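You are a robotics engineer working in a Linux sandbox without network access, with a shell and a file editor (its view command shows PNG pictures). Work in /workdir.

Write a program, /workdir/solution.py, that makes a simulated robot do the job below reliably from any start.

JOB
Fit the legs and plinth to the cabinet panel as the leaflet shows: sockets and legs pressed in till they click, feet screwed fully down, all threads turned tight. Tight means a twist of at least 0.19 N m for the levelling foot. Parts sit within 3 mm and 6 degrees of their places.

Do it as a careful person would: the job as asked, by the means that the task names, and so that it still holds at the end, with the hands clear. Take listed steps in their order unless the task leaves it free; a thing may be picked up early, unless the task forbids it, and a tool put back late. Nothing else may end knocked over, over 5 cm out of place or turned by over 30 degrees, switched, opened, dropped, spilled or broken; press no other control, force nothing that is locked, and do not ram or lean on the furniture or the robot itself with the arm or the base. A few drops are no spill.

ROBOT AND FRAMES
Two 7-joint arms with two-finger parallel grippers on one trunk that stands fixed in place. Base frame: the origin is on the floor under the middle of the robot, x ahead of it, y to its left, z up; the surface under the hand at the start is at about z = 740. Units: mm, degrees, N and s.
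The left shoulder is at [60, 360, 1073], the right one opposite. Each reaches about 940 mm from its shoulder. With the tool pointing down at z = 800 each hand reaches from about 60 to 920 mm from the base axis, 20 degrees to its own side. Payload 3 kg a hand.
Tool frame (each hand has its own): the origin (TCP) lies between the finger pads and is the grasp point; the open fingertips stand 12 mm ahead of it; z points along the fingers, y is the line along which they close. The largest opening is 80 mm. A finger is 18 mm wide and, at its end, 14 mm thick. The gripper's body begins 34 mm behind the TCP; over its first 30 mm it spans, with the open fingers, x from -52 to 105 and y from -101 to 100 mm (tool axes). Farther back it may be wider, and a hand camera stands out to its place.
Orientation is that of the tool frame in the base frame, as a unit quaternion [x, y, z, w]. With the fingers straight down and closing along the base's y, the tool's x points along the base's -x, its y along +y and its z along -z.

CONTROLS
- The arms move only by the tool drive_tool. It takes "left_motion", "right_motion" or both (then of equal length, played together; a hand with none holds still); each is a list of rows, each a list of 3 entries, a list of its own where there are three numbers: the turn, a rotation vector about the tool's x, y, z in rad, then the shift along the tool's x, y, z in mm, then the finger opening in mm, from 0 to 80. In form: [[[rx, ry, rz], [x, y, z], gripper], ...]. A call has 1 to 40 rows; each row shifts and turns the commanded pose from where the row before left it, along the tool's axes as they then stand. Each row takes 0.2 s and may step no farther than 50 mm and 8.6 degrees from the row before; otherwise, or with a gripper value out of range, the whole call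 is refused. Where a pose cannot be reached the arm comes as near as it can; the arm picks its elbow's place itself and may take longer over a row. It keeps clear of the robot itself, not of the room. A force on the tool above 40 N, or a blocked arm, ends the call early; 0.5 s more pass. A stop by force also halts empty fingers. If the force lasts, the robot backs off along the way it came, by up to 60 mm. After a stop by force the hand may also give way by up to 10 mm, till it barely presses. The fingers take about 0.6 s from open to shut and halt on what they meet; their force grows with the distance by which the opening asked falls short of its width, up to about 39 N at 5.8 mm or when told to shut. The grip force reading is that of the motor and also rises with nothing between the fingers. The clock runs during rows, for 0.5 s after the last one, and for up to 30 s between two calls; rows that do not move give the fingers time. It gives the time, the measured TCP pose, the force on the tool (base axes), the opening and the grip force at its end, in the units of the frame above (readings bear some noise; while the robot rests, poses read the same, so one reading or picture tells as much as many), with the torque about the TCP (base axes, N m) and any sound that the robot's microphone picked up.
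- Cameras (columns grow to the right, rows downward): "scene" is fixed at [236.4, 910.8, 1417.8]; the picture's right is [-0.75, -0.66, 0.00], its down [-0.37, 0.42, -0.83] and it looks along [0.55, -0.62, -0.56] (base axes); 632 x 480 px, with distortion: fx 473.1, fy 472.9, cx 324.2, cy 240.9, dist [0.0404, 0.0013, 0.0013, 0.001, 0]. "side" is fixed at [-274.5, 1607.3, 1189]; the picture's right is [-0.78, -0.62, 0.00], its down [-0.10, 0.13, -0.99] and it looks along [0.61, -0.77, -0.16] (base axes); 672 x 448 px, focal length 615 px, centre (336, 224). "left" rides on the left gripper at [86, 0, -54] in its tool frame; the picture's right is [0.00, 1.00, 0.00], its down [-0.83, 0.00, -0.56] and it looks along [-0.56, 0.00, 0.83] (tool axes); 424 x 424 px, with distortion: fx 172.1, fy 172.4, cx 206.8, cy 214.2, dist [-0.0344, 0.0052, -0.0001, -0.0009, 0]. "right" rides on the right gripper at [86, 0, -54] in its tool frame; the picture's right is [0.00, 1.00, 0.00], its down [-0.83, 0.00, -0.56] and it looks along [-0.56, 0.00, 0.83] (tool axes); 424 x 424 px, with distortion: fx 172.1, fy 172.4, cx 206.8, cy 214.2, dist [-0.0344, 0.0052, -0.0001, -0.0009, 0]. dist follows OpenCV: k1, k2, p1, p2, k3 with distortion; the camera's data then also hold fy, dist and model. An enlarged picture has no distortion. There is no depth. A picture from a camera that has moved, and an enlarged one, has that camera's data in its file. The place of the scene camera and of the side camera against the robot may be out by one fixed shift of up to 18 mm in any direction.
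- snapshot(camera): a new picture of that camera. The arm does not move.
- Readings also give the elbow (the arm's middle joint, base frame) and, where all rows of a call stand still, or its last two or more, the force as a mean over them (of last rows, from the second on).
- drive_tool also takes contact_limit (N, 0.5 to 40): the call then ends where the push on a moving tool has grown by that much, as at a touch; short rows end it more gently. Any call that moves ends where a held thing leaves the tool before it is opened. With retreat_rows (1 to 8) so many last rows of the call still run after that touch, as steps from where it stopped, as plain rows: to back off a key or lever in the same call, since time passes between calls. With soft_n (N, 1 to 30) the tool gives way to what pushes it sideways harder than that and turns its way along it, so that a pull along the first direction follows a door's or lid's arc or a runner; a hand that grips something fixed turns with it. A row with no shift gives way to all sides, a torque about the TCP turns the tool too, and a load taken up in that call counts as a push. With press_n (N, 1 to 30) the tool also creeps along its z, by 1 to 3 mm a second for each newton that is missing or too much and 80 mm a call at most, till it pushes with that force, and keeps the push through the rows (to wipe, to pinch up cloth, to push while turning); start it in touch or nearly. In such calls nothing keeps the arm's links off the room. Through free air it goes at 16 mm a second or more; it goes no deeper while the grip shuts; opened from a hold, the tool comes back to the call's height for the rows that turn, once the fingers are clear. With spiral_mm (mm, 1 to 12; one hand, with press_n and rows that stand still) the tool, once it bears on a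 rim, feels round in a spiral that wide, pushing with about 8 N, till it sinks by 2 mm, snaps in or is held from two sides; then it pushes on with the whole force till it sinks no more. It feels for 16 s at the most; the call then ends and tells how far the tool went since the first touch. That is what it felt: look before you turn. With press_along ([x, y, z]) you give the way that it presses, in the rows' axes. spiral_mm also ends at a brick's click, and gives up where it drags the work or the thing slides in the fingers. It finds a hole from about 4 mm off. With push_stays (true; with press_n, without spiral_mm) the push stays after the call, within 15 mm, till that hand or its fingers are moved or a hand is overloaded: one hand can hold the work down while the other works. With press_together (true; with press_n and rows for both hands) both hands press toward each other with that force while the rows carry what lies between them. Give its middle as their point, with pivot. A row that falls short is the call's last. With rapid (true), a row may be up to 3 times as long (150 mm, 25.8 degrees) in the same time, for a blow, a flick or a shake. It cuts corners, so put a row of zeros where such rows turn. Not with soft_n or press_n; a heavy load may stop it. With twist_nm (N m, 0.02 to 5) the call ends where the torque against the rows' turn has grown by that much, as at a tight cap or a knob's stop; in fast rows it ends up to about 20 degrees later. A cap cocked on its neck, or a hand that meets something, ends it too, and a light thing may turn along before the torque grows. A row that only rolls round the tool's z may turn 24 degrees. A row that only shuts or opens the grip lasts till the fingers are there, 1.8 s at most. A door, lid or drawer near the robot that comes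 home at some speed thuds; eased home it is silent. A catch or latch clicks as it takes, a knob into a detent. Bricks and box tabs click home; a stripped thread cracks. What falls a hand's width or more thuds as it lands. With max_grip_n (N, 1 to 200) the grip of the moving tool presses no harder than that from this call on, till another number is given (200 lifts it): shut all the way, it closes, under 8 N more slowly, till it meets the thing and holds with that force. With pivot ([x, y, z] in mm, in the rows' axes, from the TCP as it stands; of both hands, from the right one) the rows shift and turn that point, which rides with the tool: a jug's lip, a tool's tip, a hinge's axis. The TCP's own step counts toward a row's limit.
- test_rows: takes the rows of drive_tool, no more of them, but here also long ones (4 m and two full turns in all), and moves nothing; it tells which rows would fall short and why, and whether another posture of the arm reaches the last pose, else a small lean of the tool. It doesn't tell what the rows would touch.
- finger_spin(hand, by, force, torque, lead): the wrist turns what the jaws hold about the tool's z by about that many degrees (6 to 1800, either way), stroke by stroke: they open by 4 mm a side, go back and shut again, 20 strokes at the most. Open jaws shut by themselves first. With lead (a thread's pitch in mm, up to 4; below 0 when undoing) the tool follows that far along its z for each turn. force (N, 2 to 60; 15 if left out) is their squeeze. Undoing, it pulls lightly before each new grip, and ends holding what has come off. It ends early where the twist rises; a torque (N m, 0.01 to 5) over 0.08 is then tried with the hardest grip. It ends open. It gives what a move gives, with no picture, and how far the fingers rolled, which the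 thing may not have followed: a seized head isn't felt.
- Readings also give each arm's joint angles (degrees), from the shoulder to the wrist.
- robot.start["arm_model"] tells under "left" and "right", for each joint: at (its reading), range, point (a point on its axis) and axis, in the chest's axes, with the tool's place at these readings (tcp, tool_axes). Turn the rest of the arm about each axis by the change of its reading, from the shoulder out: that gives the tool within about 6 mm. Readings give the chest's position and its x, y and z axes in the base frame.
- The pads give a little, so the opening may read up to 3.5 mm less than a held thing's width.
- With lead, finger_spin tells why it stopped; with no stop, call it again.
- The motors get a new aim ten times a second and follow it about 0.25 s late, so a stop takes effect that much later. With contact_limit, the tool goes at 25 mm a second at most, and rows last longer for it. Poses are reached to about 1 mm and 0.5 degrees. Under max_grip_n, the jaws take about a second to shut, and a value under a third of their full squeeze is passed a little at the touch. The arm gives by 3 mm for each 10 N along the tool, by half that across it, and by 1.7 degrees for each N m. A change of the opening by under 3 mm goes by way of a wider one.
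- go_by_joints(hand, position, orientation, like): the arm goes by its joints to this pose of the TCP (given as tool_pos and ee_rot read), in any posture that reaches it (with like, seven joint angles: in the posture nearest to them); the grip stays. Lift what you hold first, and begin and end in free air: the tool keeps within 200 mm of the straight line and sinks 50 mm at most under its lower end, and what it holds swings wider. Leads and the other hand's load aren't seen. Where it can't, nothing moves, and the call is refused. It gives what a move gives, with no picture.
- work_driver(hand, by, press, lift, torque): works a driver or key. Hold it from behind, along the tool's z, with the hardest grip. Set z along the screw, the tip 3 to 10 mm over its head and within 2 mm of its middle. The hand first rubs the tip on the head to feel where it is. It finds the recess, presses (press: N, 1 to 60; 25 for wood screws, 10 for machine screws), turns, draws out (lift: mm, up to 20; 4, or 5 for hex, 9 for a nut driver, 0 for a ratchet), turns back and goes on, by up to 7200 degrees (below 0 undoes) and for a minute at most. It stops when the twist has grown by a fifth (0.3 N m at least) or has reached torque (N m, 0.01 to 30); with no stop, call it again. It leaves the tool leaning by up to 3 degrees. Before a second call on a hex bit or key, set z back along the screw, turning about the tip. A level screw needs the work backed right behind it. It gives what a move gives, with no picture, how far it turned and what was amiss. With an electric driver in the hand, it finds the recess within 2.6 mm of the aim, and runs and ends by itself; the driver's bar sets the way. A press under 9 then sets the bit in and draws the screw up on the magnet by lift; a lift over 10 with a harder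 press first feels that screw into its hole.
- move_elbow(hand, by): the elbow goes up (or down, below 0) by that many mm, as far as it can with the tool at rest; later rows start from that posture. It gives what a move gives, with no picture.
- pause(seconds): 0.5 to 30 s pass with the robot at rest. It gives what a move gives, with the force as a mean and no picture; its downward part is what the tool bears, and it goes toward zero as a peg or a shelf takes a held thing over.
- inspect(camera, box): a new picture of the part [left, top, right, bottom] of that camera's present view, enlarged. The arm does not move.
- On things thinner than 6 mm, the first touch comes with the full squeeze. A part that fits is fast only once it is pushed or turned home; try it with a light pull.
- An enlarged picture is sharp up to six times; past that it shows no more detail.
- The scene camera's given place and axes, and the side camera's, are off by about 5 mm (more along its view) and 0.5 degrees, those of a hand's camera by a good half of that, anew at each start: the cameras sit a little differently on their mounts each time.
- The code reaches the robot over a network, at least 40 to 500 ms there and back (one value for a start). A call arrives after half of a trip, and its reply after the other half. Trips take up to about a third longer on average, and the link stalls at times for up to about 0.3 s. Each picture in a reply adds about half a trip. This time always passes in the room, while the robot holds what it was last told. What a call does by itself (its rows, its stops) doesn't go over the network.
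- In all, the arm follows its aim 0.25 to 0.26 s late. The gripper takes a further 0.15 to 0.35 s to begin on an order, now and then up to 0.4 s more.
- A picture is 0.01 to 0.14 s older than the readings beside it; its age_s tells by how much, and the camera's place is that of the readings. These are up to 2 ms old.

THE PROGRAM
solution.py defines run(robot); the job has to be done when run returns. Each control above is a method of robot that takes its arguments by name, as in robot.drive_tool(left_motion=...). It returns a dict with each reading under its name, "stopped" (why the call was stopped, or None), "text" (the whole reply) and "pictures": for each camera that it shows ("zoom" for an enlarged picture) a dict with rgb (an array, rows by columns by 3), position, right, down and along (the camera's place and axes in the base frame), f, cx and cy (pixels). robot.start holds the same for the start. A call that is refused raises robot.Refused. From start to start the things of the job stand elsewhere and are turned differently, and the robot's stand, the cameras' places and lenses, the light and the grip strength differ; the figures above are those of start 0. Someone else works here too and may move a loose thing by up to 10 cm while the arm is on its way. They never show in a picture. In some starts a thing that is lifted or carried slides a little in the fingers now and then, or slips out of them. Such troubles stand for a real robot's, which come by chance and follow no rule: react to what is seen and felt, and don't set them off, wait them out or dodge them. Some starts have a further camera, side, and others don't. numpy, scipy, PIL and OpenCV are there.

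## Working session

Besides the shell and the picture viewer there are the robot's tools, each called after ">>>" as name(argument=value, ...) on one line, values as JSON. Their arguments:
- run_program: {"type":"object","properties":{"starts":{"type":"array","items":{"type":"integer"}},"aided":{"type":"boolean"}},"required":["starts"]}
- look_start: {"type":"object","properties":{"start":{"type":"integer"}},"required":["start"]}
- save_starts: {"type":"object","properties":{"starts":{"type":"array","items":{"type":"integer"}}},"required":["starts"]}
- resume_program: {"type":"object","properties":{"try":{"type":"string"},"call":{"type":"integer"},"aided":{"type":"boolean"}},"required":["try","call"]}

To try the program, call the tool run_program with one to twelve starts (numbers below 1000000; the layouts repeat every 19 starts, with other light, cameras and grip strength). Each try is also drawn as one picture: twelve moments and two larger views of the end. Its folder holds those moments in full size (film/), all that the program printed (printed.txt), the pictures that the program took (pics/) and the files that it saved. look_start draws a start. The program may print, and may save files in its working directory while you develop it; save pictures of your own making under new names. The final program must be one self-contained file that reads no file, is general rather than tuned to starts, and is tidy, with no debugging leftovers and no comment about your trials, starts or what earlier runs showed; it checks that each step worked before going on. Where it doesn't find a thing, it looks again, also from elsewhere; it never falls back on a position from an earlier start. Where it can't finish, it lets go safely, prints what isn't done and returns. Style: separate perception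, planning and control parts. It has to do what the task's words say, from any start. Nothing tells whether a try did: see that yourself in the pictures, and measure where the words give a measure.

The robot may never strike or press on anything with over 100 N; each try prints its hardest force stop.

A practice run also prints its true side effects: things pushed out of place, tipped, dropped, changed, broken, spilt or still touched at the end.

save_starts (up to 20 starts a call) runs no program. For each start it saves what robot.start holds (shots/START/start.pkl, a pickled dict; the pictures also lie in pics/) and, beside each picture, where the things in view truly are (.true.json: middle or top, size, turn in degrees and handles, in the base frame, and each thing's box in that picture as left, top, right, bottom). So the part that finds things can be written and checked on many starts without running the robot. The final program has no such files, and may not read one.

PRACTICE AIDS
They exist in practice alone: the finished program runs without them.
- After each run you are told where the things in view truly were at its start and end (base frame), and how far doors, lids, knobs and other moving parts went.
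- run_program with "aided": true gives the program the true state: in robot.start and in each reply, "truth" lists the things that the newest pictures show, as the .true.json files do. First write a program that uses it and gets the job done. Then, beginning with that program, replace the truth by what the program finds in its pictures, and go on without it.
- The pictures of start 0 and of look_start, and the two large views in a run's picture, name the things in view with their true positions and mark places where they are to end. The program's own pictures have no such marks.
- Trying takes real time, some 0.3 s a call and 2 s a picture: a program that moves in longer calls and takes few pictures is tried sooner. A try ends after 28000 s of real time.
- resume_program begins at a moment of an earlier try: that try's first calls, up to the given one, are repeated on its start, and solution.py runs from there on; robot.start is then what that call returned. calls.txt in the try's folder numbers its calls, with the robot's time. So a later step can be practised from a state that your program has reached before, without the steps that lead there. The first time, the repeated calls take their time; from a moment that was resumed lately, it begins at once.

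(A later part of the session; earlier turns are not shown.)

```bash
cd /workdir; sed -n 380,703p dev/src/e_job.py; cat dev/src/d_ctrl.py
```

```text
                self.put_back(arm)
        for _ in range(10):
            if self.left.load:
                return
            self.work_toward(shape)
        raise Failure(f"no {shape.name} could be fetched")

    # ---- fitting

    def sight_station(self, base, station):
        """Look at the holes or the part at this station and correct the panel's place by it."""
        bench = self.bench
        guess = bench.panel * Pose(STATIONS[station]) if base is HOLE_PAIR else bench.seat(base, station)
        bench.panel = bench.panel.shifted(self.sight(self.left, base, guess).p - guess.p)

    def line_up(self, shape, station, base, drop):
        """Hold the load above its base on the panel, look at both, and give the tool pose that seats it."""
        arm, bench = self.left, self.bench
        seat = bench.seat(shape, station)
        tool = tool_for(arm.reach, seat, arm.load)
        if tool is None:
            raise Failure(f"the place of the {shape.name} is out of reach")
        turned = seat.inverse() * tool * arm.load.pose
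        self.travel(arm, arm.reach.pulled_in(tool.raised(drop + SPECS[shape].hover)))
        self.check_load(arm)
        self.sight_station(base, station)
        return bench.seat(shape, station) * turned * arm.load.pose.inverse()

    def enter(self, tool, drop, slack):
        """Lower the load the last drop mm, to within slack of tool, feeling about if it lands on the rim.

        A socket that will not go in is taken to have its pegs the other way round.
        """
        arm = self.left
        arm.close_in(tool, (drop + 22, drop + 12, drop + 6))
        arm.heard = ""
        for shift, twist in NUDGES + TWISTS * (arm.load.shape is LEG):
            nudged = tool.shifted(shift).turned(UP * twist)
            arm.settle(nudged.raised(drop + 3), 0.25)
            if arm.feel(nudged, 7) > slack:
                arm.press(11)
            if arm.pose.p[2] - tool.p[2] < slack:
                return
            arm.move(Pose(arm.pose.p + UP * 4, arm.aim.R))
        self.rise(arm, drop + 20)
        if arm.load.shape is SOCKET:
            arm.load.pose = arm.load.pose * Pose.level((0, 0, 0), 90)
        raise Failure(f"the {arm.load.shape.name} did not go in")

    def click_in(self, shape, station, base, drop):
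        """Push a part in; gives whether it clicked at its proper depth."""
        arm, bench = self.left, self.bench
        self.fetch(shape)
        tool = self.line_up(shape, station, base, drop)
        self.enter(tool, drop, 8.5)
        arm.press(26)
        arm.relax()
        bench.panel = bench.panel.shifted((arm.pose.p - tool.p) * [1, 1, 0])
        bench.mark_fitted(shape, station)
        home = "snap" in arm.heard and abs(arm.pose.p[2] - tool.p[2]) < 2
        self.release(arm, SPECS[shape].opening, SPECS[shape].depth + 24)
        return home

    def press_home(self, shape, station, force, opening=0.0):
        """Push on a fitted part with the fingertips; their height then tells whether it is home."""
        arm = self.left
        top = self.bench.seat(shape, station)
        tool = tool_pose(top.p + UP * FINGERTIP, top.yaw + 90 * round((attitude(arm.aim)[0] - top.yaw) / 90))
        if apart(arm.aim.p, tool.p) > 10 or arm.aim.p[2] > tool.p[2] + 25:
            tool = tool_pose(tool.p, top.yaw + 180)
            self.travel(arm, tool.raised(40))
        arm.move(tool.raised(14))
        arm.grip(opening)
        arm.feel(tool.raised(-3 - force / 1.6), force, step=1.2)
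        excess = arm.pose.p[2] - tool.p[2]
        self.rise(arm, 45)
        if abs(excess) > 1.8:
            raise Failure(f"the {shape.name} stands {excess:.1f} mm too high")

    def fit_socket(self, station):
        if (SOCKET, station) not in self.bench.fitted:
            self.click_in(SOCKET, station, HOLE_PAIR, 11)
        self.press_home(SOCKET, station, 25, opening=12)

    def way_for_panel(self):
        drag = plan_drag(self.left.reach, self.bench, [station for _, station in self.bench.fitted] or range(4))
        if drag is None:
            raise Failure("the panel is out of reach")
        return drag

    def fit_first_socket(self):
        """Fit the socket by which the panel can be pulled to where both hands can work on it."""
        self.fit_socket(self.way_for_panel().station)

    def move_panel(self):
        arm, bench, drag = self.left, self.bench, self.way_for_panel()
        self.empty_hands()
        for thing in drag.blockers:
            self.clear_away(thing, [Thing(PANEL, pose) for pose in drag.path[::4] + drag.path[-1:]])
        self.take_stock()
        drag = self.way_for_panel()
        if drag.blockers:
            raise Failure("a part lies in the panel's way")
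        arm.opening = SPECS[SOCKET].opening
        self.travel(arm, (bench.panel * drag.handle).raised(50))
        self.sight_station(SOCKET, drag.station)
        self.close_on(arm, Grasp(Thing(SOCKET, bench.seat(SOCKET, drag.station)), bench.panel * drag.handle))
        path = panel_path(bench.panel, drag.path[-1], drag.pivot_x)
        twist = np.clip(wrap(path[-1].yaw - bench.panel.yaw) / 4, -PAD_TWIST, PAD_TWIST)
        try:
            arm.move(*[(pose * drag.handle).turned(UP * twist).raised(1) for pose in path], rest=0, contact_limit=25)
        finally:
            pulled = arm.pose.turned(-UP * twist) * drag.handle.inverse()
            bench.panel = Pose.level((*pulled.p[:2], bench.panel.p[2]), pulled.yaw)
        self.release(arm, SPECS[SOCKET].opening, 45)
        self.find_panel_again(20, 8)

    def free_the_parts(self):
        """Move the parts that the legs would shut in."""
        self.empty_hands()
        for _ in range(3):
            if not any(self.relay(thing, self.bench.finished()) for thing in shut_in(self.reaches, self.bench)):
                return

    def fit_leg(self, station):
        if (LEG, station) in self.bench.fitted or not self.click_in(LEG, station, SOCKET, 20):
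            self.press_home(LEG, station, 20)
        else:
            self.rise(self.left, 20)

    def sight_clip(self, station):
        arm, seat = self.left, self.bench.seat(CLIP, station)
        self.travel(arm, viewpoint(arm.reach, seat.p, seat.yaw + 180, 210, 10))
        return self.sight(arm, CLIP, seat, 120)

    def align_clip(self, station):
        """See that a clip's head points at the plinth's place, turning it on its leg if need be; gives its pose."""
        arm = self.right
        for _ in range(6):
            pose = self.sight_clip(station)
            skew = wrap(pose.yaw - self.bench.seat(CLIP, station).yaw)
            if abs(skew) < 4:
                return pose
            self.put_back(arm)
            tool = plan_pinch(arm.reach, self.bench, station, skew)
            if tool is None:
                break
            arm.opening = 80.0
            self.travel(arm, arm.reach.pulled_in(tool.shifted(-tool.R[:, 2] * 45)))
            arm.home_in(tool.shifted(-tool.R[:, 2] * 25), 1.5)
            arm.feel(tool, 5, step=4)
            arm.grip(20)
            self.release(arm, 40, 45)
        raise Failure("a clip cannot be turned toward the plinth's place")

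    def fit_clip(self, station):
        arm = self.left
        if (CLIP, station) not in self.bench.fitted:
            self.fetch(CLIP)
            free_fall = SPECS[LEG].seated - SPECS[CLIP].seated - 31
            tool = self.line_up(CLIP, station, LEG, free_fall + 49).raised(free_fall)
            arm.move(tool.raised(56), step=20)
            self.enter(tool, 19, 4)
            self.release(arm, 50, 60)
            self.bench.mark_fitted(CLIP, station)
        self.sight_clip(station)

    def fit_foot(self, station):
        arm, spec = self.left, SPECS[FOOT]
        if (FOOT, station) in self.bench.fitted:
            tool = tool_pose(self.bench.seat(FOOT, station).p - UP * 2, 0)
            arm.opening = spec.opening
            self.travel(arm, tool.raised(50))
            arm.feel(tool, 6, step=5)
        else:
            self.fetch(FOOT)
            tool = self.line_up(FOOT, station, LEG, 28)
            self.enter(tool.raised(8), 20, 10)
            self.bench.mark_fitted(FOOT, station)
            slide, arm.load = arm.load.pose.p[2] + spec.depth, None
            if slide > 3:
                arm.grip(spec.opening)
                arm.move(arm.aim.raised(-slide), step=5)
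        tight = any(arm.screw(1800, FOOT_TORQUE, THREAD_PITCH) for _ in range(3))
        self.release(arm, 80, 30)
        if not tight:
            raise Failure("the foot did not come tight")
        self.press_home(FOOT, station, 5)

    def plinth_seat(self):
        """The plinth's seat as the rings of the two clips give it."""
        rings = [self.align_clip(station).p for station in PLINTH_STATIONS]
        middle = Pose.level((rings[0] + rings[1]) / 2, bearing(rings[0] - rings[1]))
        return middle * Pose((0, -CLIP_REACH - 6.5, SPECS[PLINTH].seated - SPECS[CLIP].seated))

    def watch_plinth(self, guess):
        """The plinth's pose as the left camera sees it from across the panel."""
        view = self.close_up(self.left, PLINTH, guess)
        view.screens.append((HAND_SHAPE, self.right.pose))
        pose, quality = locate_board(guess, view)
        if quality < 0.3:
            raise Failure("the plinth does not show where it should be")
        return pose

    def watch_held_plinth(self):
        arm = self.right
        pose = self.watch_plinth(arm.pose * arm.load.pose)
        arm.load.pose = arm.pose.inverse() * pose
        return pose

    def slide_on_plinth(self, seat):
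        """Bring the plinth down beside the feet, lay it against the clips' heads, and slide it down on them."""
        arm, along, inward = self.right, seat.R[:, 0], seat.R[:, 1]
        self.watch_held_plinth()
        for nudge in (0, 1.5, -1.5, 3, -3):
            for gap, gain in ((15, 0.5), (9, 0.5), (5, 0.35)):
                arm.settle(seat.shifted(-inward * gap).raised(30) * arm.load.pose.inverse(), gain)
            self.watch_held_plinth()
            tool = seat.shifted(along * nudge + inward) * arm.load.pose.inverse()
            arm.settle(tool.raised(28), 0)
            arm.feel(tool.raised(-2), 6)
            if is_seated(self.watch_held_plinth(), seat.shifted(along * nudge)):
                return arm.move(arm.aim.shifted(-inward))
            arm.move(tool.raised(32), step=5)
        arm.move(tool.shifted(-inward * 35).raised(32), step=10)
        raise Failure("the plinth did not slide onto the clips")

    def centre_on_sockets(self, seat):
        """The plinth's seat, drawn along its length toward the middle of the sockets, as the rings have some play."""
        guesses = [self.bench.seat(SOCKET, station) for station in PLINTH_STATIONS]
        sockets = [locate(SOCKET, guess, [self.close_up(self.left, SOCKET, guess)], 8)[0].p for guess in guesses]
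        return seat * Pose((np.clip(seat.inverse()(np.mean(sockets, 0))[0] / 2, -1, 1), 0, 0))

    def centre_plinth(self, seat):
        arm, along = self.right, seat.R[:, 0]
        for _ in range(3):
            offset = (seat.p - self.watch_held_plinth().p) @ along
            if abs(offset) < 0.6:
                return
            arm.move(arm.aim.shifted(along * offset))

    def leave_plinth(self, seat):
        self.release(self.right, 30, 50)
        self.bench.add(PLINTH, seat)
        pose = self.watch_plinth(seat)
        if not is_seated(pose, seat):
            self.plinth().pose = pose
            raise Failure("the plinth did not stay in its place")
        self.bench.loose.remove(self.plinth())
        self.bench.mark_fitted(PLINTH, 0)

    def fit_plinth(self):
        arm, seat = self.right, self.plinth_seat()
        inward = seat.R[:, 1]
        if not arm.load:
            self.pick_plinth()
        self.travel(arm, seat.shifted(-inward * 35).raised(30) * arm.load.pose.inverse())
        self.go(self.left, viewpoint(self.left.reach, seat.p - UP * 70, bearing(-inward), 240, 30))
        centred = self.centre_on_sockets(seat)
        self.slide_on_plinth(seat)
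        self.centre_plinth(centred)
        self.leave_plinth(centred)

    # ---- the whole

    def steps(self):
        yield "finding the parts", self.survey
        yield "the first socket", self.fit_first_socket
        yield "moving the panel", self.move_panel
        yield "freeing the parts", self.free_the_parts
        for name, fit, stations in (("socket", self.fit_socket, range(4)), ("leg", self.fit_leg, LEG_ORDER),
                                    ("clip", self.fit_clip, PLINTH_STATIONS), ("foot", self.fit_foot, LEG_ORDER)):
            for station in stations:
                yield f"{name} {station + 1}", functools.partial(fit, station)
        yield "the plinth", self.fit_plinth

    def withdraw(self, arm):
        """Lift a hand clear, opening it if it is not carrying anything."""
        if arm.aim.p[2] < 1000:
            if not arm.load and arm.opening == 0:
                arm.grip(min(80.0, arm.width + 12))
            self.rise(arm, min(120, 1000 - arm.aim.p[2]))

    def attempt(self, name, step):
        """Do a step; after a trouble, draw back, look at everything again and repeat it."""
        for count in range(ATTEMPTS):
            try:
                if count:
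                    self.withdraw(self.left)
                    self.withdraw(self.right)
                    if step != self.survey:
                        self.find_panel_again(120, 40)
                        if count % 2 == 0:
                            self.empty_hands()
                        self.take_stock()
                step()
                return True
            except Failure as trouble:
                print(f"{name}: {trouble}")
        return False

    def work(self):
        """Do the steps in their order; gives the names of those that are not done."""
        steps = list(self.steps())
        for done, (name, step) in enumerate(steps):
            if not self.attempt(name, step):
                return [name for name, _ in steps[done:]]
        return []

    def finish(self):
        """Put back what is still held and take both hands away."""
        for arm in self.arms:
            for action in (self.withdraw, self.put_back, self.withdraw, self.park):
                try:
                    action(arm)
                except Failure as trouble:
                    print(f"clearing the {arm.side} hand: {trouble}")


def run(robot):
    job = Job(robot)
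    not_done = job.work()
    job.finish()
    print("Not done: " + ", ".join(not_done) if not_done else "All parts are fitted.")
# ======================================================================================
# Control
# ======================================================================================

class Blocked(Failure):
    """The arm met something, or fell short, where it should have moved freely."""


class Slipped(Failure):
    """The load has left the fingers."""


class Arm:
    """One arm. Rows are steps from the commanded pose, so that pose (aim) is tracked here."""

    def __init__(self, robot, side):
        self.robot, self.side = robot, side
        self.reach = Reach(robot.start, side)
        self.mount = Pose()
        self.load = self.grasp = None
        self.heard = ""
        self.read(robot.start)
        self.aim, self.opening = self.pose, 80.0
        self.lens = self.look()
        self.lens_place = self.pose.inverse() * self.lens.given

    def read(self, reply):
        value = lambda name: reply[f"{self.side}_{name}"]
        self.pose = Pose(value("tool_pos"), Rotation.from_quat(value("ee_rot")).as_matrix())
        self.force = np.array(reply.get(f"{self.side}_mean force", value("force")), float)
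        self.width, self.joints = value("width"), np.array(value("joint angles"), float)
        self.heard += " ".join(line for line in reply["text"].split("\n") if line.startswith("heard"))
        return reply["stopped"]

    def look(self, points=None):
        """A picture of the hand's camera; with points, one enlarged to show them."""
        if points is None:
            picture = self.call("snapshot", camera=self.side)["pictures"][self.side]
        else:
            pixels = self.lens.project(points, self.pose * self.lens_place * self.mount)
            size = self.lens.light.shape[0]
            span = np.clip(np.ptp(pixels, axis=0).max() + 12, 72, size)
            corner = np.clip((pixels.min(0) + pixels.max(0) - span) / 2, 0, size - span)
            box = [int(round(edge)) for edge in (*corner, *(corner + span))]
            picture = self.call("inspect", camera=self.side, box=box)["pictures"]["zoom"]
        return View(picture, self.pose, self.width, self.mount)

    def call(self, control, **arguments):
        try:
            return getattr(self.robot, control)(**arguments)
        except self.robot.Refused as refusal:
            raise Blocked(f"{control} was refused: {refusal}") from refusal

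    def drive(self, poses, **limits):
        """Play one row for each pose; gives the reason of a stop, or None."""
        for first in range(0, len(poses), 40):
            rows, last = [], self.aim
            for pose in poses[first:first + 40]:
                step = last.inverse() * pose
                rows.append([Rotation.from_matrix(step.R).as_rotvec().tolist(), step.p.tolist(), float(self.opening)])
                last = pose
            stopped = self.read(self.call("drive_tool", **{f"{self.side}_motion": rows}, **limits))
            self.aim = self.pose if stopped else last
            if self.load and self.width < self.grasp.width - 8:
                name, self.aim, self.load = self.load.shape.name, self.pose, None
                raise Slipped(f"the {name} slipped out of the fingers")
            if stopped:
                return stopped
        return None

    def move(self, *waypoints, step=40.0, rest=1, **limits):
        """Go through the waypoints without meeting anything."""
        poses, last = [], self.aim
        tolerance = 8 + 0.015 * np.linalg.norm(waypoints[-1].p - last.p)
        for waypoint in waypoints:
            if np.linalg.norm(waypoint.p - last.p) > 0.01 or waypoint.angle_to(last) > 0.01:
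                poses += self.reach.between(last, waypoint, step, 8.0) + [waypoint] * rest
            last = waypoint
        stopped = self.drive(poses or [last], **limits)
        if stopped or np.linalg.norm(self.pose.p - last.p) > tolerance or self.pose.angle_to(last) > 3:
            self.aim = self.pose
            raise Blocked(f"the {self.side} arm did not get through")

    @property
    def wound_up(self):
        """Whether the shoulder or the forearm has rolled so far that it may soon meet its stop."""
        return abs(self.joints[[0, 2, 4]]).max() > 105

    def unwind(self):
        self.read(self.call("go_by_joints", hand=self.side, position=self.aim.p.tolist(),
                            orientation=Rotation.from_matrix(self.aim.R).as_quat().tolist(),
                            like=[float(angle) for angle in self.reach.easy_posture(self.aim)]))
        self.aim = self.pose

    def settle(self, goal, gain):
        self.move(goal, step=10)
        self.trim(gain)

    def trim(self, gain):
        """Draw the tracked aim toward the measured pose."""
        off = Rotation.from_matrix(self.pose.R @ self.aim.R.T).as_rotvec(degrees=True)
        self.aim = self.aim.shifted((self.pose.p - self.aim.p) * gain).turned(off * gain)

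    def home_in(self, goal, tolerance):
        for _ in range(3):
            self.settle(goal, 0.6)
            if np.linalg.norm(self.pose.p - goal.p) < tolerance:
                return

    def close_in(self, goal, heights):
        for height, gain in zip(heights, (0.5, 0.5, 0.35, 0.25)):
            self.settle(goal.raised(height), gain)

    def feel(self, goal, limit, step=1.5):
        """Go straight toward goal till something pushes back by limit; gives the way that is left."""
        start = self.aim
        way = goal.p - start.p
        if self.drive(self.reach.between(start, goal, step, 2.0), contact_limit=limit):
            self.aim = Pose(start.p + way * ((self.pose.p - start.p) @ way) / (way @ way), goal.R)
        return float((goal.p - self.pose.p) @ way / np.linalg.norm(way))

    def grip(self, opening):
        self.opening = opening
        self.drive([self.aim] * 2)

    def press(self, force):
        """Push down step by step, yielding sideways, till the push reaches force or something clicks."""
        floor = self.pose.p[2] - 12 - force / 1.5
        while "snap" not in self.heard and self.force[2] < force and self.aim.p[2] > floor:
            step = np.clip((force + 2 - self.force[2]) / 3, 1.0, 2.5)
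            self.drive([self.aim.shifted(self.force * [0.12, 0.12, 0] - UP * step)] * 3)

    def relax(self):
        self.move(Pose(self.pose.p, self.aim.R))

    def screw(self, angle, torque, lead):
        """Turn what the fingers hold; gives whether the twist rose to torque."""
        reply = self.call("finger_spin", hand=self.side, by=angle, force=20, torque=torque, lead=lead)
        self.read(reply)
        self.aim, self.opening, self.load = self.pose, min(80.0, self.width), None
        return "rose to the torque" in reply["text"]
```

```bash
cd /workdir; cat dev/src/b_perc.py
```

```text
# ======================================================================================
# Perception
# ======================================================================================

def fingers(width):
    """What the fingers and the palm hide from the hand's camera, in the tool frame."""
    half = width / 2
    solids = [Box((-60, -110, -90), (36, 110, -32))]
    for side in (-1, 1):
        for reach, thick, back, front in ((11, 17, -14, 14), (15, 34, -36, -8)):
            inner, outer = sorted((side * (half - 1.5), side * (half + thick)))
            solids.append(Box((-reach, inner, back), (reach, outer, front)))
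    return Shape("fingers", solids)


class View:
    """One picture of a hand's camera; mount corrects the camera's given place."""

    def __init__(self, picture, tool, width, mount=None):
        self.rgb = np.asarray(picture["rgb"], np.float32)
        u, _, v = np.linalg.svd(np.array([picture["right"], picture["down"], picture["along"]], float).T)
        self.given = Pose(picture["position"], u @ v)
        self.camera = self.given * (mount or Pose())
        self.focal = np.array([picture["f"], picture.get("fy", picture["f"])], float)
        self.centre = np.array([picture["cx"], picture["cy"]], float)
        self.dist = np.array(picture.get("dist", np.zeros(5)), float)
        self.tool, self.screens = tool, [(fingers(width), tool)]
        self.light = self.rgb.mean(2)
        self.linear = cv2.GaussianBlur((self.rgb / 255) ** 2.2, (0, 0), 0.8)
        self.warmth = np.log((self.rgb[..., 0] + 10) / (self.rgb[..., 2] + 10))
        self._fields = {}

    def project(self, points, camera=None):
        q = (camera or self.camera).inverse()(points)
        depth = np.maximum(q[..., 2], 1e-3)
        x, y = np.clip(q[..., 0] / depth, -2.5, 2.5), np.clip(q[..., 1] / depth, -2.5, 2.5)
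        k1, k2, p1, p2, k3 = self.dist
        r = x * x + y * y
        gain = 1 + r * (k1 + r * (k2 + r * k3))
        return np.stack([x * gain + 2 * p1 * x * y + p2 * (r + 2 * x * x),
                         y * gain + p1 * (r + 2 * y * y) + 2 * p2 * x * y], -1) * self.focal + self.centre

    def pixel_size(self, point):
        return max(self.camera.inverse()(point)[2], 20.0) / self.focal[0]

    def sees(self, points, margin=3):
        flat = points.reshape(-1, 3)
        pixels = self.project(flat)
        seen = ((pixels > margin) & (pixels < np.array(self.light.shape[::-1]) - 1 - margin)).all(1)
        for shape, pose in self.screens:
            local = pose.inverse()
            seen[seen] = ~shape.hides(local(flat[seen]), local(self.camera.p))
        return seen.reshape(points.shape[:-1])

    def grain(self, blur):
        """Edge strength and direction of every pixel, as a vector of twice the edge's angle."""
        blur = round(max(blur, 0.7), 1)
        if blur not in self._fields:
            xx = yy = xy = 0.0
            for channel in (np.log(self.light + 20), self.warmth * 0.7):
                gy, gx = np.gradient(cv2.GaussianBlur(channel, (0, 0), blur) * blur)
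                xx, yy, xy = xx + gx * gx, yy + gy * gy, xy + gx * gy
            size = np.sqrt(xx + yy) + 1e-6
            self._fields[blur] = np.dstack([xx - yy, 2 * xy]) / (size * (size + 0.04))[..., None]
        return self._fields[blur]


def sample(image, pixels):
    pixels = pixels.astype(np.float32)
    return cv2.remap(image, pixels[..., 0], pixels[..., 1], cv2.INTER_LINEAR)


def project_outline(shape, pose, view, step):
    """The part's visible edge points (its own frame), their pixels and the normals there."""
    points, tangents = shape.outline(pose.inverse()(view.camera.p), step)
    seen = view.sees(pose(points))
    points, tangents = points[seen], tangents[seen]
    pixels = view.project(pose(points))
    along = view.project(pose(points + tangents)) - pixels
    length = np.linalg.norm(along, axis=1)
    keep = length > 0.15 / view.pixel_size(pose.p)
    return points[keep], pixels[keep], along[keep, ::-1] * [-1, 1] / length[keep, None]


def search(shape, pose, views, shifts, yaws, step):
    """The pose, among those shifted and turned so, whose outline lies best on the pictures' edges."""
    best, best_score = pose, -np.inf
    for yaw in yaws:
        turned = pose.turned(UP * yaw)
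        total, count = np.zeros(len(shifts)), 1
        for view in views:
            points, _, normals = project_outline(shape, turned, view, max(2.0, 2 * step))
            if len(points):
                pixels = view.project(turned(points)[None] + shifts[:, None])
                grain = sample(view.grain(0.55 * step / view.pixel_size(pose.p)), pixels)
                total += (grain[..., 0] @ (normals[:, 0] ** 2 - normals[:, 1] ** 2)
                          + grain[..., 1] @ (2 * normals[:, 0] * normals[:, 1]))
                count += len(points)
        if total.max() / count > best_score:
            best, best_score = turned.shifted(shifts[total.argmax()]), total.max() / count
    return best, best_score


def nearest_edges(view, pixels, normals, reach):
    """Offset (pixels, along the normal) and weight of the clearest edge near each pixel."""
    steps = np.arange(-np.ceil(reach) - 2, np.ceil(reach) + 2.01, 0.5)
    line = pixels[:, None] + steps[None, :, None] * normals[:, None]
    profile = sum(sample(view.linear, line + side * normals[:, None, ::-1] * [-1, 1]) for side in (-1, 0, 1)) / 3
    slope = np.linalg.norm(profile[:, 2:] - profile[:, :-2], axis=2)
    slope /= np.linalg.norm(profile, axis=2).mean(1, keepdims=True) + 0.025
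    left, middle, right, steps = slope[:, :-2], slope[:, 1:-1], slope[:, 2:], steps[2:-2]
    peak = (middle >= left) & (middle > right) & (abs(steps) <= reach)
    choice = (peak * np.sqrt(middle) * np.exp(-(steps / reach) ** 2)).argmax(1)
    rows = np.arange(len(pixels))
    a, b, c = left[rows, choice], middle[rows, choice], right[rows, choice]
    offset = steps[choice] + 0.25 * (a - c) / np.minimum(a - 2 * b + c, -1e-9) * peak[rows, choice]
    return offset, peak[rows, choice] * b * b / (b * b + 0.05 ** 2)


def refine(shape, pose, views, freedom, reaches=(1.5, 1.0, 0.6, 0.6)):
    """Pull the outline onto the edges. freedom: expected errors of x, y, z and of the turns about them."""
    freedom = np.array(freedom, float)
    start, change, quality = pose, np.zeros(6), 0.0
    for reach in reaches:
        rows, offsets, weights, scales = [], [], [], []
        for view in views:
            size = view.pixel_size(pose.p)
            points, pixels, normals = project_outline(shape, pose, view, max(1.0, 2 * size))
            if len(points) == 0:
                continue
            offset, weight = nearest_edges(view, pixels, normals, max(reach / size, 1.5))
            moves = [pose.shifted(axis * 0.1) for axis in np.eye(3)] + [pose.turned(axis * 0.1) for axis in np.eye(3)]
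            rows.append(np.stack([((view.project(m(points)) - pixels) * normals).sum(1) * 10 for m in moves], 1))
            offsets.append(offset)
            weights.append(weight)
            scales.append(np.full(len(points), max(0.5 * reach / size, 0.8)))
        if not rows:
            return pose, 0.0
        rows, offsets, weights, scales = np.vstack(rows) * freedom, *map(np.concatenate, (offsets, weights, scales))
        step = np.zeros(6)
        for _ in range(5):
            agreement = weights / (1 + ((offsets - rows @ step) / scales) ** 2) ** 2
            weighted = rows * (agreement / scales ** 2 * 0.3)[:, None]
            step = np.linalg.solve(weighted.T @ rows + np.eye(6), weighted.T @ offsets - change)
        change += step
        pose = start.shifted((change * freedom)[:3]).turned((change * freedom)[3:])
        quality = float(agreement.mean())
    return pose, quality


def steps(reach, step):
    return np.arange(-np.ceil(reach / step), np.ceil(reach / step) + 1) * step


def grid(reach, step):
    return np.stack(np.meshgrid(steps(reach, step), steps(reach, step), [0.0]), -1).reshape(-1, 3)


def sums(shifts, others):
    return (shifts[:, None] + others).reshape(-1, 3)


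def locate(shape, guess, views, reach=6.0, spin=0.0):
    """Pose and quality (0 to 1) of a level part within reach mm and spin degrees of the guess."""
    pose, step, freedom = guess, max(1.0, reach / 12), (3, 3, 0, 0, 0, 5 if spin else 0)
    while step > 0.4:
        yaw_step = np.degrees(1.5 * step / shape.radius)
        pose, _ = search(shape, pose, views, grid(reach, step), steps(spin, yaw_step), max(step, 0.7))
        reach, spin, step = 1.5 * step, min(spin, 1.2 * yaw_step), step / 2
    return refine(shape, pose, views, freedom)


def locate_held(shape, guess, view):
    """Pose and quality of a part in the fingers, which may have slid between the pads or swung."""
    spin = 2 if shape.period else 0
    down = -np.outer(np.arange(0, 24, 0.5), UP)
    held, held_score = search(shape, guess, [view], grid(2, 0.5), (0,), 0.7)
    slid, slid_score = search(shape, guess, [view], sums(grid(1, 0.5), down[4:]), (0,), 0.7)
    if slid_score > 1.1 * held_score:
        fit = refine(shape, slid, [view], (0.5, 0.5, 2, 1.5, 1.5, spin))
    else:
        fit = refine(shape, held, [view], (1.5, 1.5, 0.6, 1, 1, spin))
    if fit[1] < 0.5:
        swung, _ = max((search(shape, guess.turned(tilt), [view], sums(grid(1, 1), down[::3]), (0,), 1.5)
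                        for tilt in grid(14, 2)), key=lambda found: found[1])
        along_pads = np.outer(steps(12, 1), view.tool.R[:, 0])
        aside, _ = search(shape, guess, [view], sums(sums(grid(1, 1), along_pads), down[::2]), (0,), 1.0)
        wide = max((refine(shape, pose, [view], (0.7, 0.7, 2, 2, 2, spin), (2.5, 1.5, 1, 0.6))
                    for pose in (swung, aside)), key=lambda found: found[1])
        fit = wide if wide[1] > fit[1] + 0.1 else fit
    return (spun_by_peg(fit[0], view), fit[1]) if shape is LEG else fit


def spun_by_peg(leg, view):
    """The leg's pose, turned about its axis if its square peg clearly shows that."""
    view.screens.append((LEG, leg))
    spins = np.arange(-45, 45)
    scores = [search(LEG_PEG, leg * Pose.level((0, 0, 0), spin), [view], grid(1, 0.5), (0,), 0.7)[1] for spin in spins]
    spin = spins[np.argmax(scores)]
    return leg * Pose.level((0, 0, 0), spin) if abs(spin) > 2 and max(scores) > np.median(scores) + 0.4 else leg


def locate_board(guess, view):
    """Pose and quality of the plinth, which may have slid or swung in its own plane."""
    shifts = grid(16, 1)[:, [0, 2, 1]] @ guess.R.T
    swings = [guess.turned(guess.R[:, 1] * angle) for angle in steps(8, 1)]
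    pose, _ = max((search(PLINTH, swung, [view], shifts, (0,), 1.2) for swung in swings), key=lambda fit: fit[1])
    return refine(PLINTH, pose, [view], (3, 0, 3, 0, 3, 0), (4, 2.5, 1.5, 1, 1))


def is_seated(pose, seat):
    return np.linalg.norm(pose.p - seat.p) < 3 and pose.angle_to(seat) < 1.5


class Plan:
    """A level grid over the table, onto which pictures are laid."""

    def __init__(self, low, high, step):
        self.step = step
        self.xy = np.stack(np.meshgrid(np.arange(low[0], high[0], step), np.arange(low[1], high[1], step),
                                       indexing="ij"), -1)

    def lay(self, view, image, z):
        points = np.dstack([self.xy, np.full(self.xy.shape[:2], z)])
        return sample(image, view.project(points)), view.sees(points)

    def ring(self, image, inner, outer):
        radius = np.hypot(*np.meshgrid(steps(outer, self.step), steps(outer, self.step)))
        kernel = ((radius >= inner) & (radius <= outer)).astype(np.float32)
        return cv2.filter2D(image.astype(np.float32), -1, kernel / kernel.sum())

    def peaks(self, score, floor, spacing, most):
        score, found = score.copy(), []
        while len(found) < most and score.max() > floor:
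            xy = self.xy.reshape(-1, 2)[score.argmax()]
            found.append(xy)
            score[np.linalg.norm(self.xy - xy, axis=2) < spacing] = floor
        return found


def find_panel(views, low, high, top):
    """The panel by its pattern of holes; the yellow tape tells its front from its back."""
    plan = Plan(low, high, 1.5)
    total, count = 0.0, 0.5
    for view in views:
        light, seen = plan.lay(view, np.log(view.light + 10), top)
        around = cv2.morphologyEx(light, cv2.MORPH_OPEN, np.ones((3, 3)))
        rim = np.min([np.roll(around, np.round(heading(a)[:2] * 6.5).astype(int), (0, 1))
                      for a in range(0, 360, 45)], 0)
        total, count = total + np.clip(rim - plan.ring(light, 0, 3), 0, 1) * seen, count + seen
    spots = np.array(plan.peaks(total / count, 0.15, 12, 30)).reshape(-1, 2)
    best, best_score = None, 4.0
    for (a, b), (i, j) in itertools.product(itertools.permutations(spots, 2), ((0, 3), (4, 7), (0, 4), (3, 7))):
        if abs(apart(a, b) - apart(HOLES[i], HOLES[j])) < 7:
            pose = Pose.level((*(a + b) / 2, top), bearing(b - a) - bearing(HOLES[j] - HOLES[i]))
            pose = pose * Pose(-(HOLES[i] + HOLES[j]) / 2)
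            gaps = np.linalg.norm(pose(HOLES)[:, None, :2] - spots, axis=2).min(1)
            score = np.exp(-(gaps / 6) ** 2).sum()
            if score > best_score:
                best, best_score = pose, score
    if best is None:
        return None
    flipped = best * Pose.level((0, STATIONS[0, 1] + STATIONS[2, 1], 0), 180)
    return max((best, flipped), key=lambda pose: tape_contrast(pose, views))


def tape_contrast(panel, views):
    strips = np.array([[(u, v, 0) for u in np.linspace(-140, 140, 29)] for v in (112.0, 92.0)])
    contrasts = [0.0]
    for view in views:
        colour = sample(view.rgb, view.project(panel(strips)))
        yellow = np.log(colour + 10) @ [-1, 2, -1]
        contrasts += list((yellow[0] - yellow[1])[view.sees(panel(strips)).all(0)])
    return float(np.median(contrasts))


def sight_holes(panel, views, reach):
    """(view, hole, pixel) for every hole that shows clearly."""
    sightings = []
    for view, station in itertools.product(views, STATIONS):
        if not view.sees(panel(station + rectangle(PEG_SPACING + 7, 7, 0))).all():
            continue
        pair, _ = locate(HOLE_PAIR, panel * Pose(station), [view], reach)
        for offset in np.array([[-PEG_SPACING, 0, 0], [PEG_SPACING, 0, 0]]):
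            hole, quality = refine(HOLE, pair * Pose(offset), [view], (3, 3, 0, 0, 0, 0))
            if quality > 0.4:
                sightings.append((view, station + offset, view.project(hole.p)))
    return sightings


def calibrate(panel, sightings, panel_doubt):
    """How the camera really sits on the hand, the panel's pose, and the error left (mm)."""
    def unpack(x):
        return Pose(x[:3], turn(x[3:6])), panel.shifted(x[6:9]).turned(UP * x[9])

    def misses(x):
        mount, pose = unpack(x)
        return np.array([(view.project(pose(hole), view.given * mount) - pixel) * view.pixel_size(pose(hole))
                         for view, hole, pixel in sightings])

    spread = np.r_[4, 4, 4, 0.5, 0.5, 0.5, panel_doubt, panel_doubt, 0.1, panel_doubt / 2]
    x = optimize.least_squares(lambda x: np.r_[misses(x).ravel() / 0.2, x / spread], np.zeros(10), loss="soft_l1").x
    return (*unpack(x), float(np.median(np.linalg.norm(misses(x), axis=1))))


SIGNATURES = {
    SOCKET: (-25, (0, 24), [(39, 46)]),
    LEG: (0, (0, 8), [(15, 22)]),
    CLIP: (0, (16.5, 21), [(0, 12), (25, 30)]),
    FOOT: (0, (0, 22), [(30, 36)]),
}


def grey_spots(shape, top, views, low, high):
    """Places where the pictures agree on a grey patch of the part's size against the warm wood."""
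    level, patch, surrounds = SIGNATURES[shape]
    plan = Plan(np.subtract(low, 50), np.add(high, 50), 2.0)
    total, count = 0.0, 0.5
    for view in views:
        warmth, seen = plan.lay(view, view.warmth, top + level)
        contrast = np.min([plan.ring(warmth, *ring) for ring in surrounds], 0) - plan.ring(warmth, *patch)
        seen = plan.ring(seen, *surrounds[-1]) > 0.97
        total, count = total + np.tanh(contrast / 0.25) * seen, count + seen
    inside = ((plan.xy >= low) & (plan.xy <= high)).all(2)
    return plan.peaks(total / count * inside, 0.1, 25, 12)


def next_in_row(spots):
    """The places that carry on a row of spots; a part there may stand against a background that is not wood."""
    places = [2 * b - a for a, b in itertools.permutations(spots[:6], 2) if 60 < apart(a, b) < 100]
    return [place for place in places if all(apart(place, spot) > 8 for spot in spots)]


def find_parts(tops, views, low, high):
    """(shape, pose) of the parts between low and high, the clearest first; tops gives each shape's height."""
    candidates = []
    for shape, top in tops.items():
        spots = grey_spots(shape, top, views, low, high)
        for xy in spots + (next_in_row(spots) if shape in (SOCKET, LEG) else []):
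            pose = Pose((*xy, top))
            near = sorted((view for view in views if view.sees(pose(circle(25, 0, 8))).all()),
                          key=lambda view: apart(view.camera.p, xy))[:3]
            if shape.period:
                pose, _ = search(shape, pose, near, grid(4, 2), np.arange(0, shape.period, 8.0), 2.0)
            scores = []
            for view in near:
                single, _ = search(shape, pose, [view], grid(7, 1), (0,), 1.0)
                scores.append(search(shape, single, [view], grid(1, 0.5), (-4, 0, 4) if shape.period else (0,), 1.0))
            if scores:
                fit = Pose(np.mean([found.p for found, _ in scores], 0), pose.R)
                candidates.append((shape, fit, sum(score for _, score in scores) / (len(scores) + 0.3)))
    parts = []
    for shape, pose, quality in sorted(candidates, key=lambda candidate: -candidate[2]):
        if quality > 0.26 and all(apart(pose.p, other.p) > 35 for _, other in parts):
            parts.append((shape, pose))
    return parts


def find_plinth(views, low, high, top):
    """The upright plinth by its green face; its y axis points to the side that bears the brackets."""
    face = [(x, 6, z) for x in (-140, -60, 0, 60, 140) for z in (-8, -50, -132)]
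    around = ([(x, 6, z) for x in (-162, 162) for z in (-10, -70, -130)]
              + [(x, y, z) for x in (-130, 0, 130) for y, z in ((-4, 0), (19, -146))])
    signs = np.r_[np.ones(len(face)), -np.ones(len(around))]
    plan = Plan(low, high, 8.0)
    places = np.dstack([plan.xy, np.full(plan.xy.shape[:2], top)]).reshape(-1, 1, 3)
    greens = [np.log((view.rgb[..., 1] + 10) / (view.rgb[..., 0] + 10)) for view in views]
    greens = [cv2.GaussianBlur(np.clip(green / 0.08 + 0.3, 0, 1), (0, 0), 2) for green in greens]
    best, best_score = None, 0.4 * len(face)
    for yaw in range(-180, 180, 6):
        pose = Pose.level((0, 0, 0), yaw)
        score = np.zeros(len(places))
        for view, green in zip(views, greens):
            facing = (view.camera.p - places[:, 0]) @ pose.R[:, 1] > 30
            if facing.any():
                score[facing] += sample(green, view.project(places[facing] + pose(face + around))) @ signs
        if score.max() > best_score:
            best, best_score = pose.shifted(places[score.argmax(), 0]), score.max()
    if best is None:
        return None
    pose, _ = locate(PLINTH, best, views, 12, 8)
    spots = np.array([[(x, 9, z) for x in (-112, -98, 98, 112)] for z in (-98, -65)], float)
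    shades = [sample(view.light, view.project(pose(spots))) for view in views
              if pose.inverse()(view.camera.p)[1] > 80]
    darker = [bracket / board for shade in shades for bracket, board in shade.T if bracket * board > 0]
    return pose.turned(UP * 180) if darker and np.median(darker) > 0.85 else pose


def silhouettes(view, placed):
    """The pixels that these (shape, pose) cover, with a small margin."""
    mask = np.zeros(view.light.shape, np.uint8)
    for shape, pose in placed:
        for solid in shape.whole.solids:
            hull = cv2.convexHull(view.project(pose(solid.surface(12))).astype(np.int32))
            cv2.fillConvexPoly(mask, hull, 1)
            cv2.polylines(mask, [hull], True, 1, int(np.clip(5 / view.pixel_size(pose.p), 3, 20)))
    return mask > 0


def part_colour(view, shape):
    """For every pixel, from 0 to 1: is it as grey (and, but for a clip, as dark) as the part?"""
    greyness = np.percentile(view.warmth, 85) - 0.2 - cv2.GaussianBlur(view.warmth, (0, 0), 1)
    if shape is CLIP:
        glaring_wood = (view.rgb[..., 0] >= 250) & (view.rgb[..., 2] < 225)
        return special.expit(greyness / 0.03) * ~glaring_wood
    shade = np.log(view.light / np.percentile(view.light, 70) + 0.02)
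    darkness = special.expit(-(shade + 0.2) / 0.05)
    return special.expit((greyness - 0.1 * np.maximum(shade + 0.5, -1)) / 0.03) * darkness


def is_there(shape, pose, views):
    """Whether the part shows at this pose; None if no view has that place in sight."""
    scores = [search(shape, pose, [view], grid(3, 1), (0,), 1.0)[1] for view in views
              if view.sees(pose(shape.points)).mean() > 0.7]
    return max(scores) > 0.35 if scores else None


def strays(shape, views, low, high, panel):
    """Places where the pictures show a small patch of the part's colour that no known thing accounts for."""
    plan, table = Plan(np.subtract(low, 60), np.add(high, 60), 3.0), panel.p[2] - PANEL_THICKNESS
    alike = [(PANEL, panel)] if shape is CLIP else []
    colours = [(part_colour(view, shape), silhouettes(view, view.screens + alike)) for view in views]
    scores = []
    for z in (table + 14, table + 32):
        total, count = 0.0, 0.0
        for view, (colour, known) in zip(views, colours):
            free, seen = plan.lay(view, (~known).astype(np.float32), z)
            total = total + plan.lay(view, colour.astype(np.float32), z)[0] * free * seen
            count = count + free * seen
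        patch, surround = (plan.ring(total, *ring) / (plan.ring(count, *ring) + 0.7) for ring in ((0, 20), (50, 65)))
        scores.append(patch - 2 * surround)
    inside = ((plan.xy >= low) & (plan.xy <= high)).all(2)
    places = [np.array([*xy, table + 20]) for xy in plan.peaks(np.max(scores, 0) * inside, 0.2, 60, 3)]
    if shape is CLIP:
        ring, score = search(CLIP_RING, panel.raised(SPECS[CLIP].length), views, grid(160, 2.5), (0,), 2.0)
        places.insert(0 if score > 0.3 else len(places), ring.p)
    return places


class Tumbled:
    """Finds the pose of a part that lies anyhow: first within its coloured patch in each view, then by edges."""

    def __init__(self, shape, views, floor):
        self.shape, self.views, self.floor = shape.whole, views, floor
        self.rests = [rest[0] for rest in SPECS[shape].rests]
        self.random = np.random.default_rng(0)
        self.middle = -UP * SPECS[shape].length / 2
        skin = self.shape.surface(7)
        skin = skin[self.shape.distance(skin) > -0.1]
        self.skin = skin[self.random.permutation(len(skin))[:160]] - self.middle
        self.maps = []
        for view in views:
            known = silhouettes(view, view.screens)
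            coloured = (part_colour(view, shape) > 0.5) & ~known
            gap = cv2.distanceTransform((~coloured).astype(np.uint8), cv2.DIST_L2, 3)
            gap = gap * view.pixel_size(view.camera.p - UP * 280)
            self.maps.append(np.sqrt(1 + np.minimum(gap, np.where(known, 2, 40))).astype(np.float32) - 1)

    def misfit(self, places, turns):
        points = places[:, None] + self.skin @ turns.transpose(0, 2, 1)
        outside = sum(cv2.remap(gaps, *np.moveaxis(view.project(points).astype(np.float32), 2, 0), cv2.INTER_LINEAR,
                                borderMode=cv2.BORDER_CONSTANT, borderValue=1.5).mean(1)
                      for view, gaps in zip(self.views, self.maps))
        return outside / len(self.views) + 0.05 * np.maximum(self.floor(points) - points[..., 2] - 1, 0).max(1)

    def attitudes(self, tilt):
        if tilt is None:
            return Rotation.random(6000, self.random).as_matrix()
        yaws, spins = self.random.uniform(0, 360, (2, 1500))
        if self.shape.period == 90:
            spins -= spins % 90
        angles = np.stack([yaws, np.full_like(yaws, tilt), spins], 1)
        return Rotation.from_euler("ZXZ", angles, degrees=True).as_matrix()

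    def coarse(self, near, tilt=None):
        """The poses, of this tilt or of any, that lie best within the coloured patches."""
        turns = self.attitudes(tilt)
        places = near + self.random.normal(0, 18, (len(turns), 3)) * [1, 1, 0]
        points = places[:, None] + self.skin @ turns.transpose(0, 2, 1)
        places[:, 2] += (self.floor(points) - points[..., 2]).max(1)
        best = np.argsort(self.misfit(places, turns))[:len(turns) // 100]
        places, turns, tries = places[best], turns[best], 24
        freedom = [0.7, 0.7, 0.7, 2, 2, 2] if tilt is None else [0.7, 0.7, 0.3, 0, 0, 2]
        for spread in np.geomspace(8, 0.5, 16):
            change = self.random.normal(0, spread, (len(best), tries, 6)) * freedom * (np.arange(tries) > 0)[:, None]
            moved = (places[:, None] + change[..., :3]).reshape(-1, 3)
            turned = turn(change[..., 3:].reshape(-1, 3)) @ np.repeat(turns, tries, 0)
            chosen = self.misfit(moved, turned).reshape(-1, tries).argmin(1) + np.arange(len(best)) * tries
            places, turns = moved[chosen], turned[chosen]
        poses = []
        for index in np.argsort(self.misfit(places, turns)):
            pose = Pose(places[index], turns[index]) * Pose(-self.middle)
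            if all(self.differ(pose, other) for other in poses):
                poses.append(pose)
        return poses[:8 if tilt is None else 3]

    def differ(self, a, b):
        spin = abs(wrap((a.inverse() * b).yaw, self.shape.period)) if self.shape.period else 0
        return spin > 15 or np.linalg.norm(a.p - b.p) > 6 or a.R[:, 2] @ b.R[:, 2] < np.cos(np.radians(10))

    def rated(self, pose):
        edges = search(self.shape, pose, self.views, np.zeros((1, 3)), (0,), 1.0)[1]
        return edges - 0.5 * self.misfit(pose(self.middle)[None], pose.R[None])[0]

    def fitted(self, pose, reaches):
        return refine(self.shape, pose, self.views, (4, 4, 4, 6, 6, 6), reaches)[0]

    def lying_flat(self, near):
        """The best pose by edges alone, for a clip, whose colour is much like the panel's."""
        guess = Pose((*near[:2], self.floor(near) + SPECS[CLIP].length))
        ring, _ = search(CLIP_RING, guess, self.views, grid(30, 1.5), (0,), 1.5)
        return search(CLIP, ring, self.views, grid(1, 1), range(0, 360, 3), 1.0)[0]

    def find(self, near):
        """The part's pose and how well it fits (0 to 1); the ways in which it can rest are tried first."""
        found = []
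        for tilts in (self.rests, [None], [None]):
            starts = [pose for tilt in tilts for pose in self.coarse(near, tilt)]
            starts += [self.lying_flat(near)] if self.shape is CLIP else []
            pose = max((self.fitted(pose, (4, 3, 2, 1.5, 1)) for pose in starts), key=self.rated)
            spins = {SOCKET.whole: (0, 90), LEG.whole: range(0, 90, 3)}.get(self.shape, (0,))
            pose = max((pose * Pose.level((0, 0, 0), spin) for spin in spins), key=self.rated)
            found.append(self.fitted(pose, (1, 0.6)))
            if self.rated(found[-1]) > 0.42:
                break
        pose = max(found, key=self.rated)
        return pose, self.rated(pose)
```

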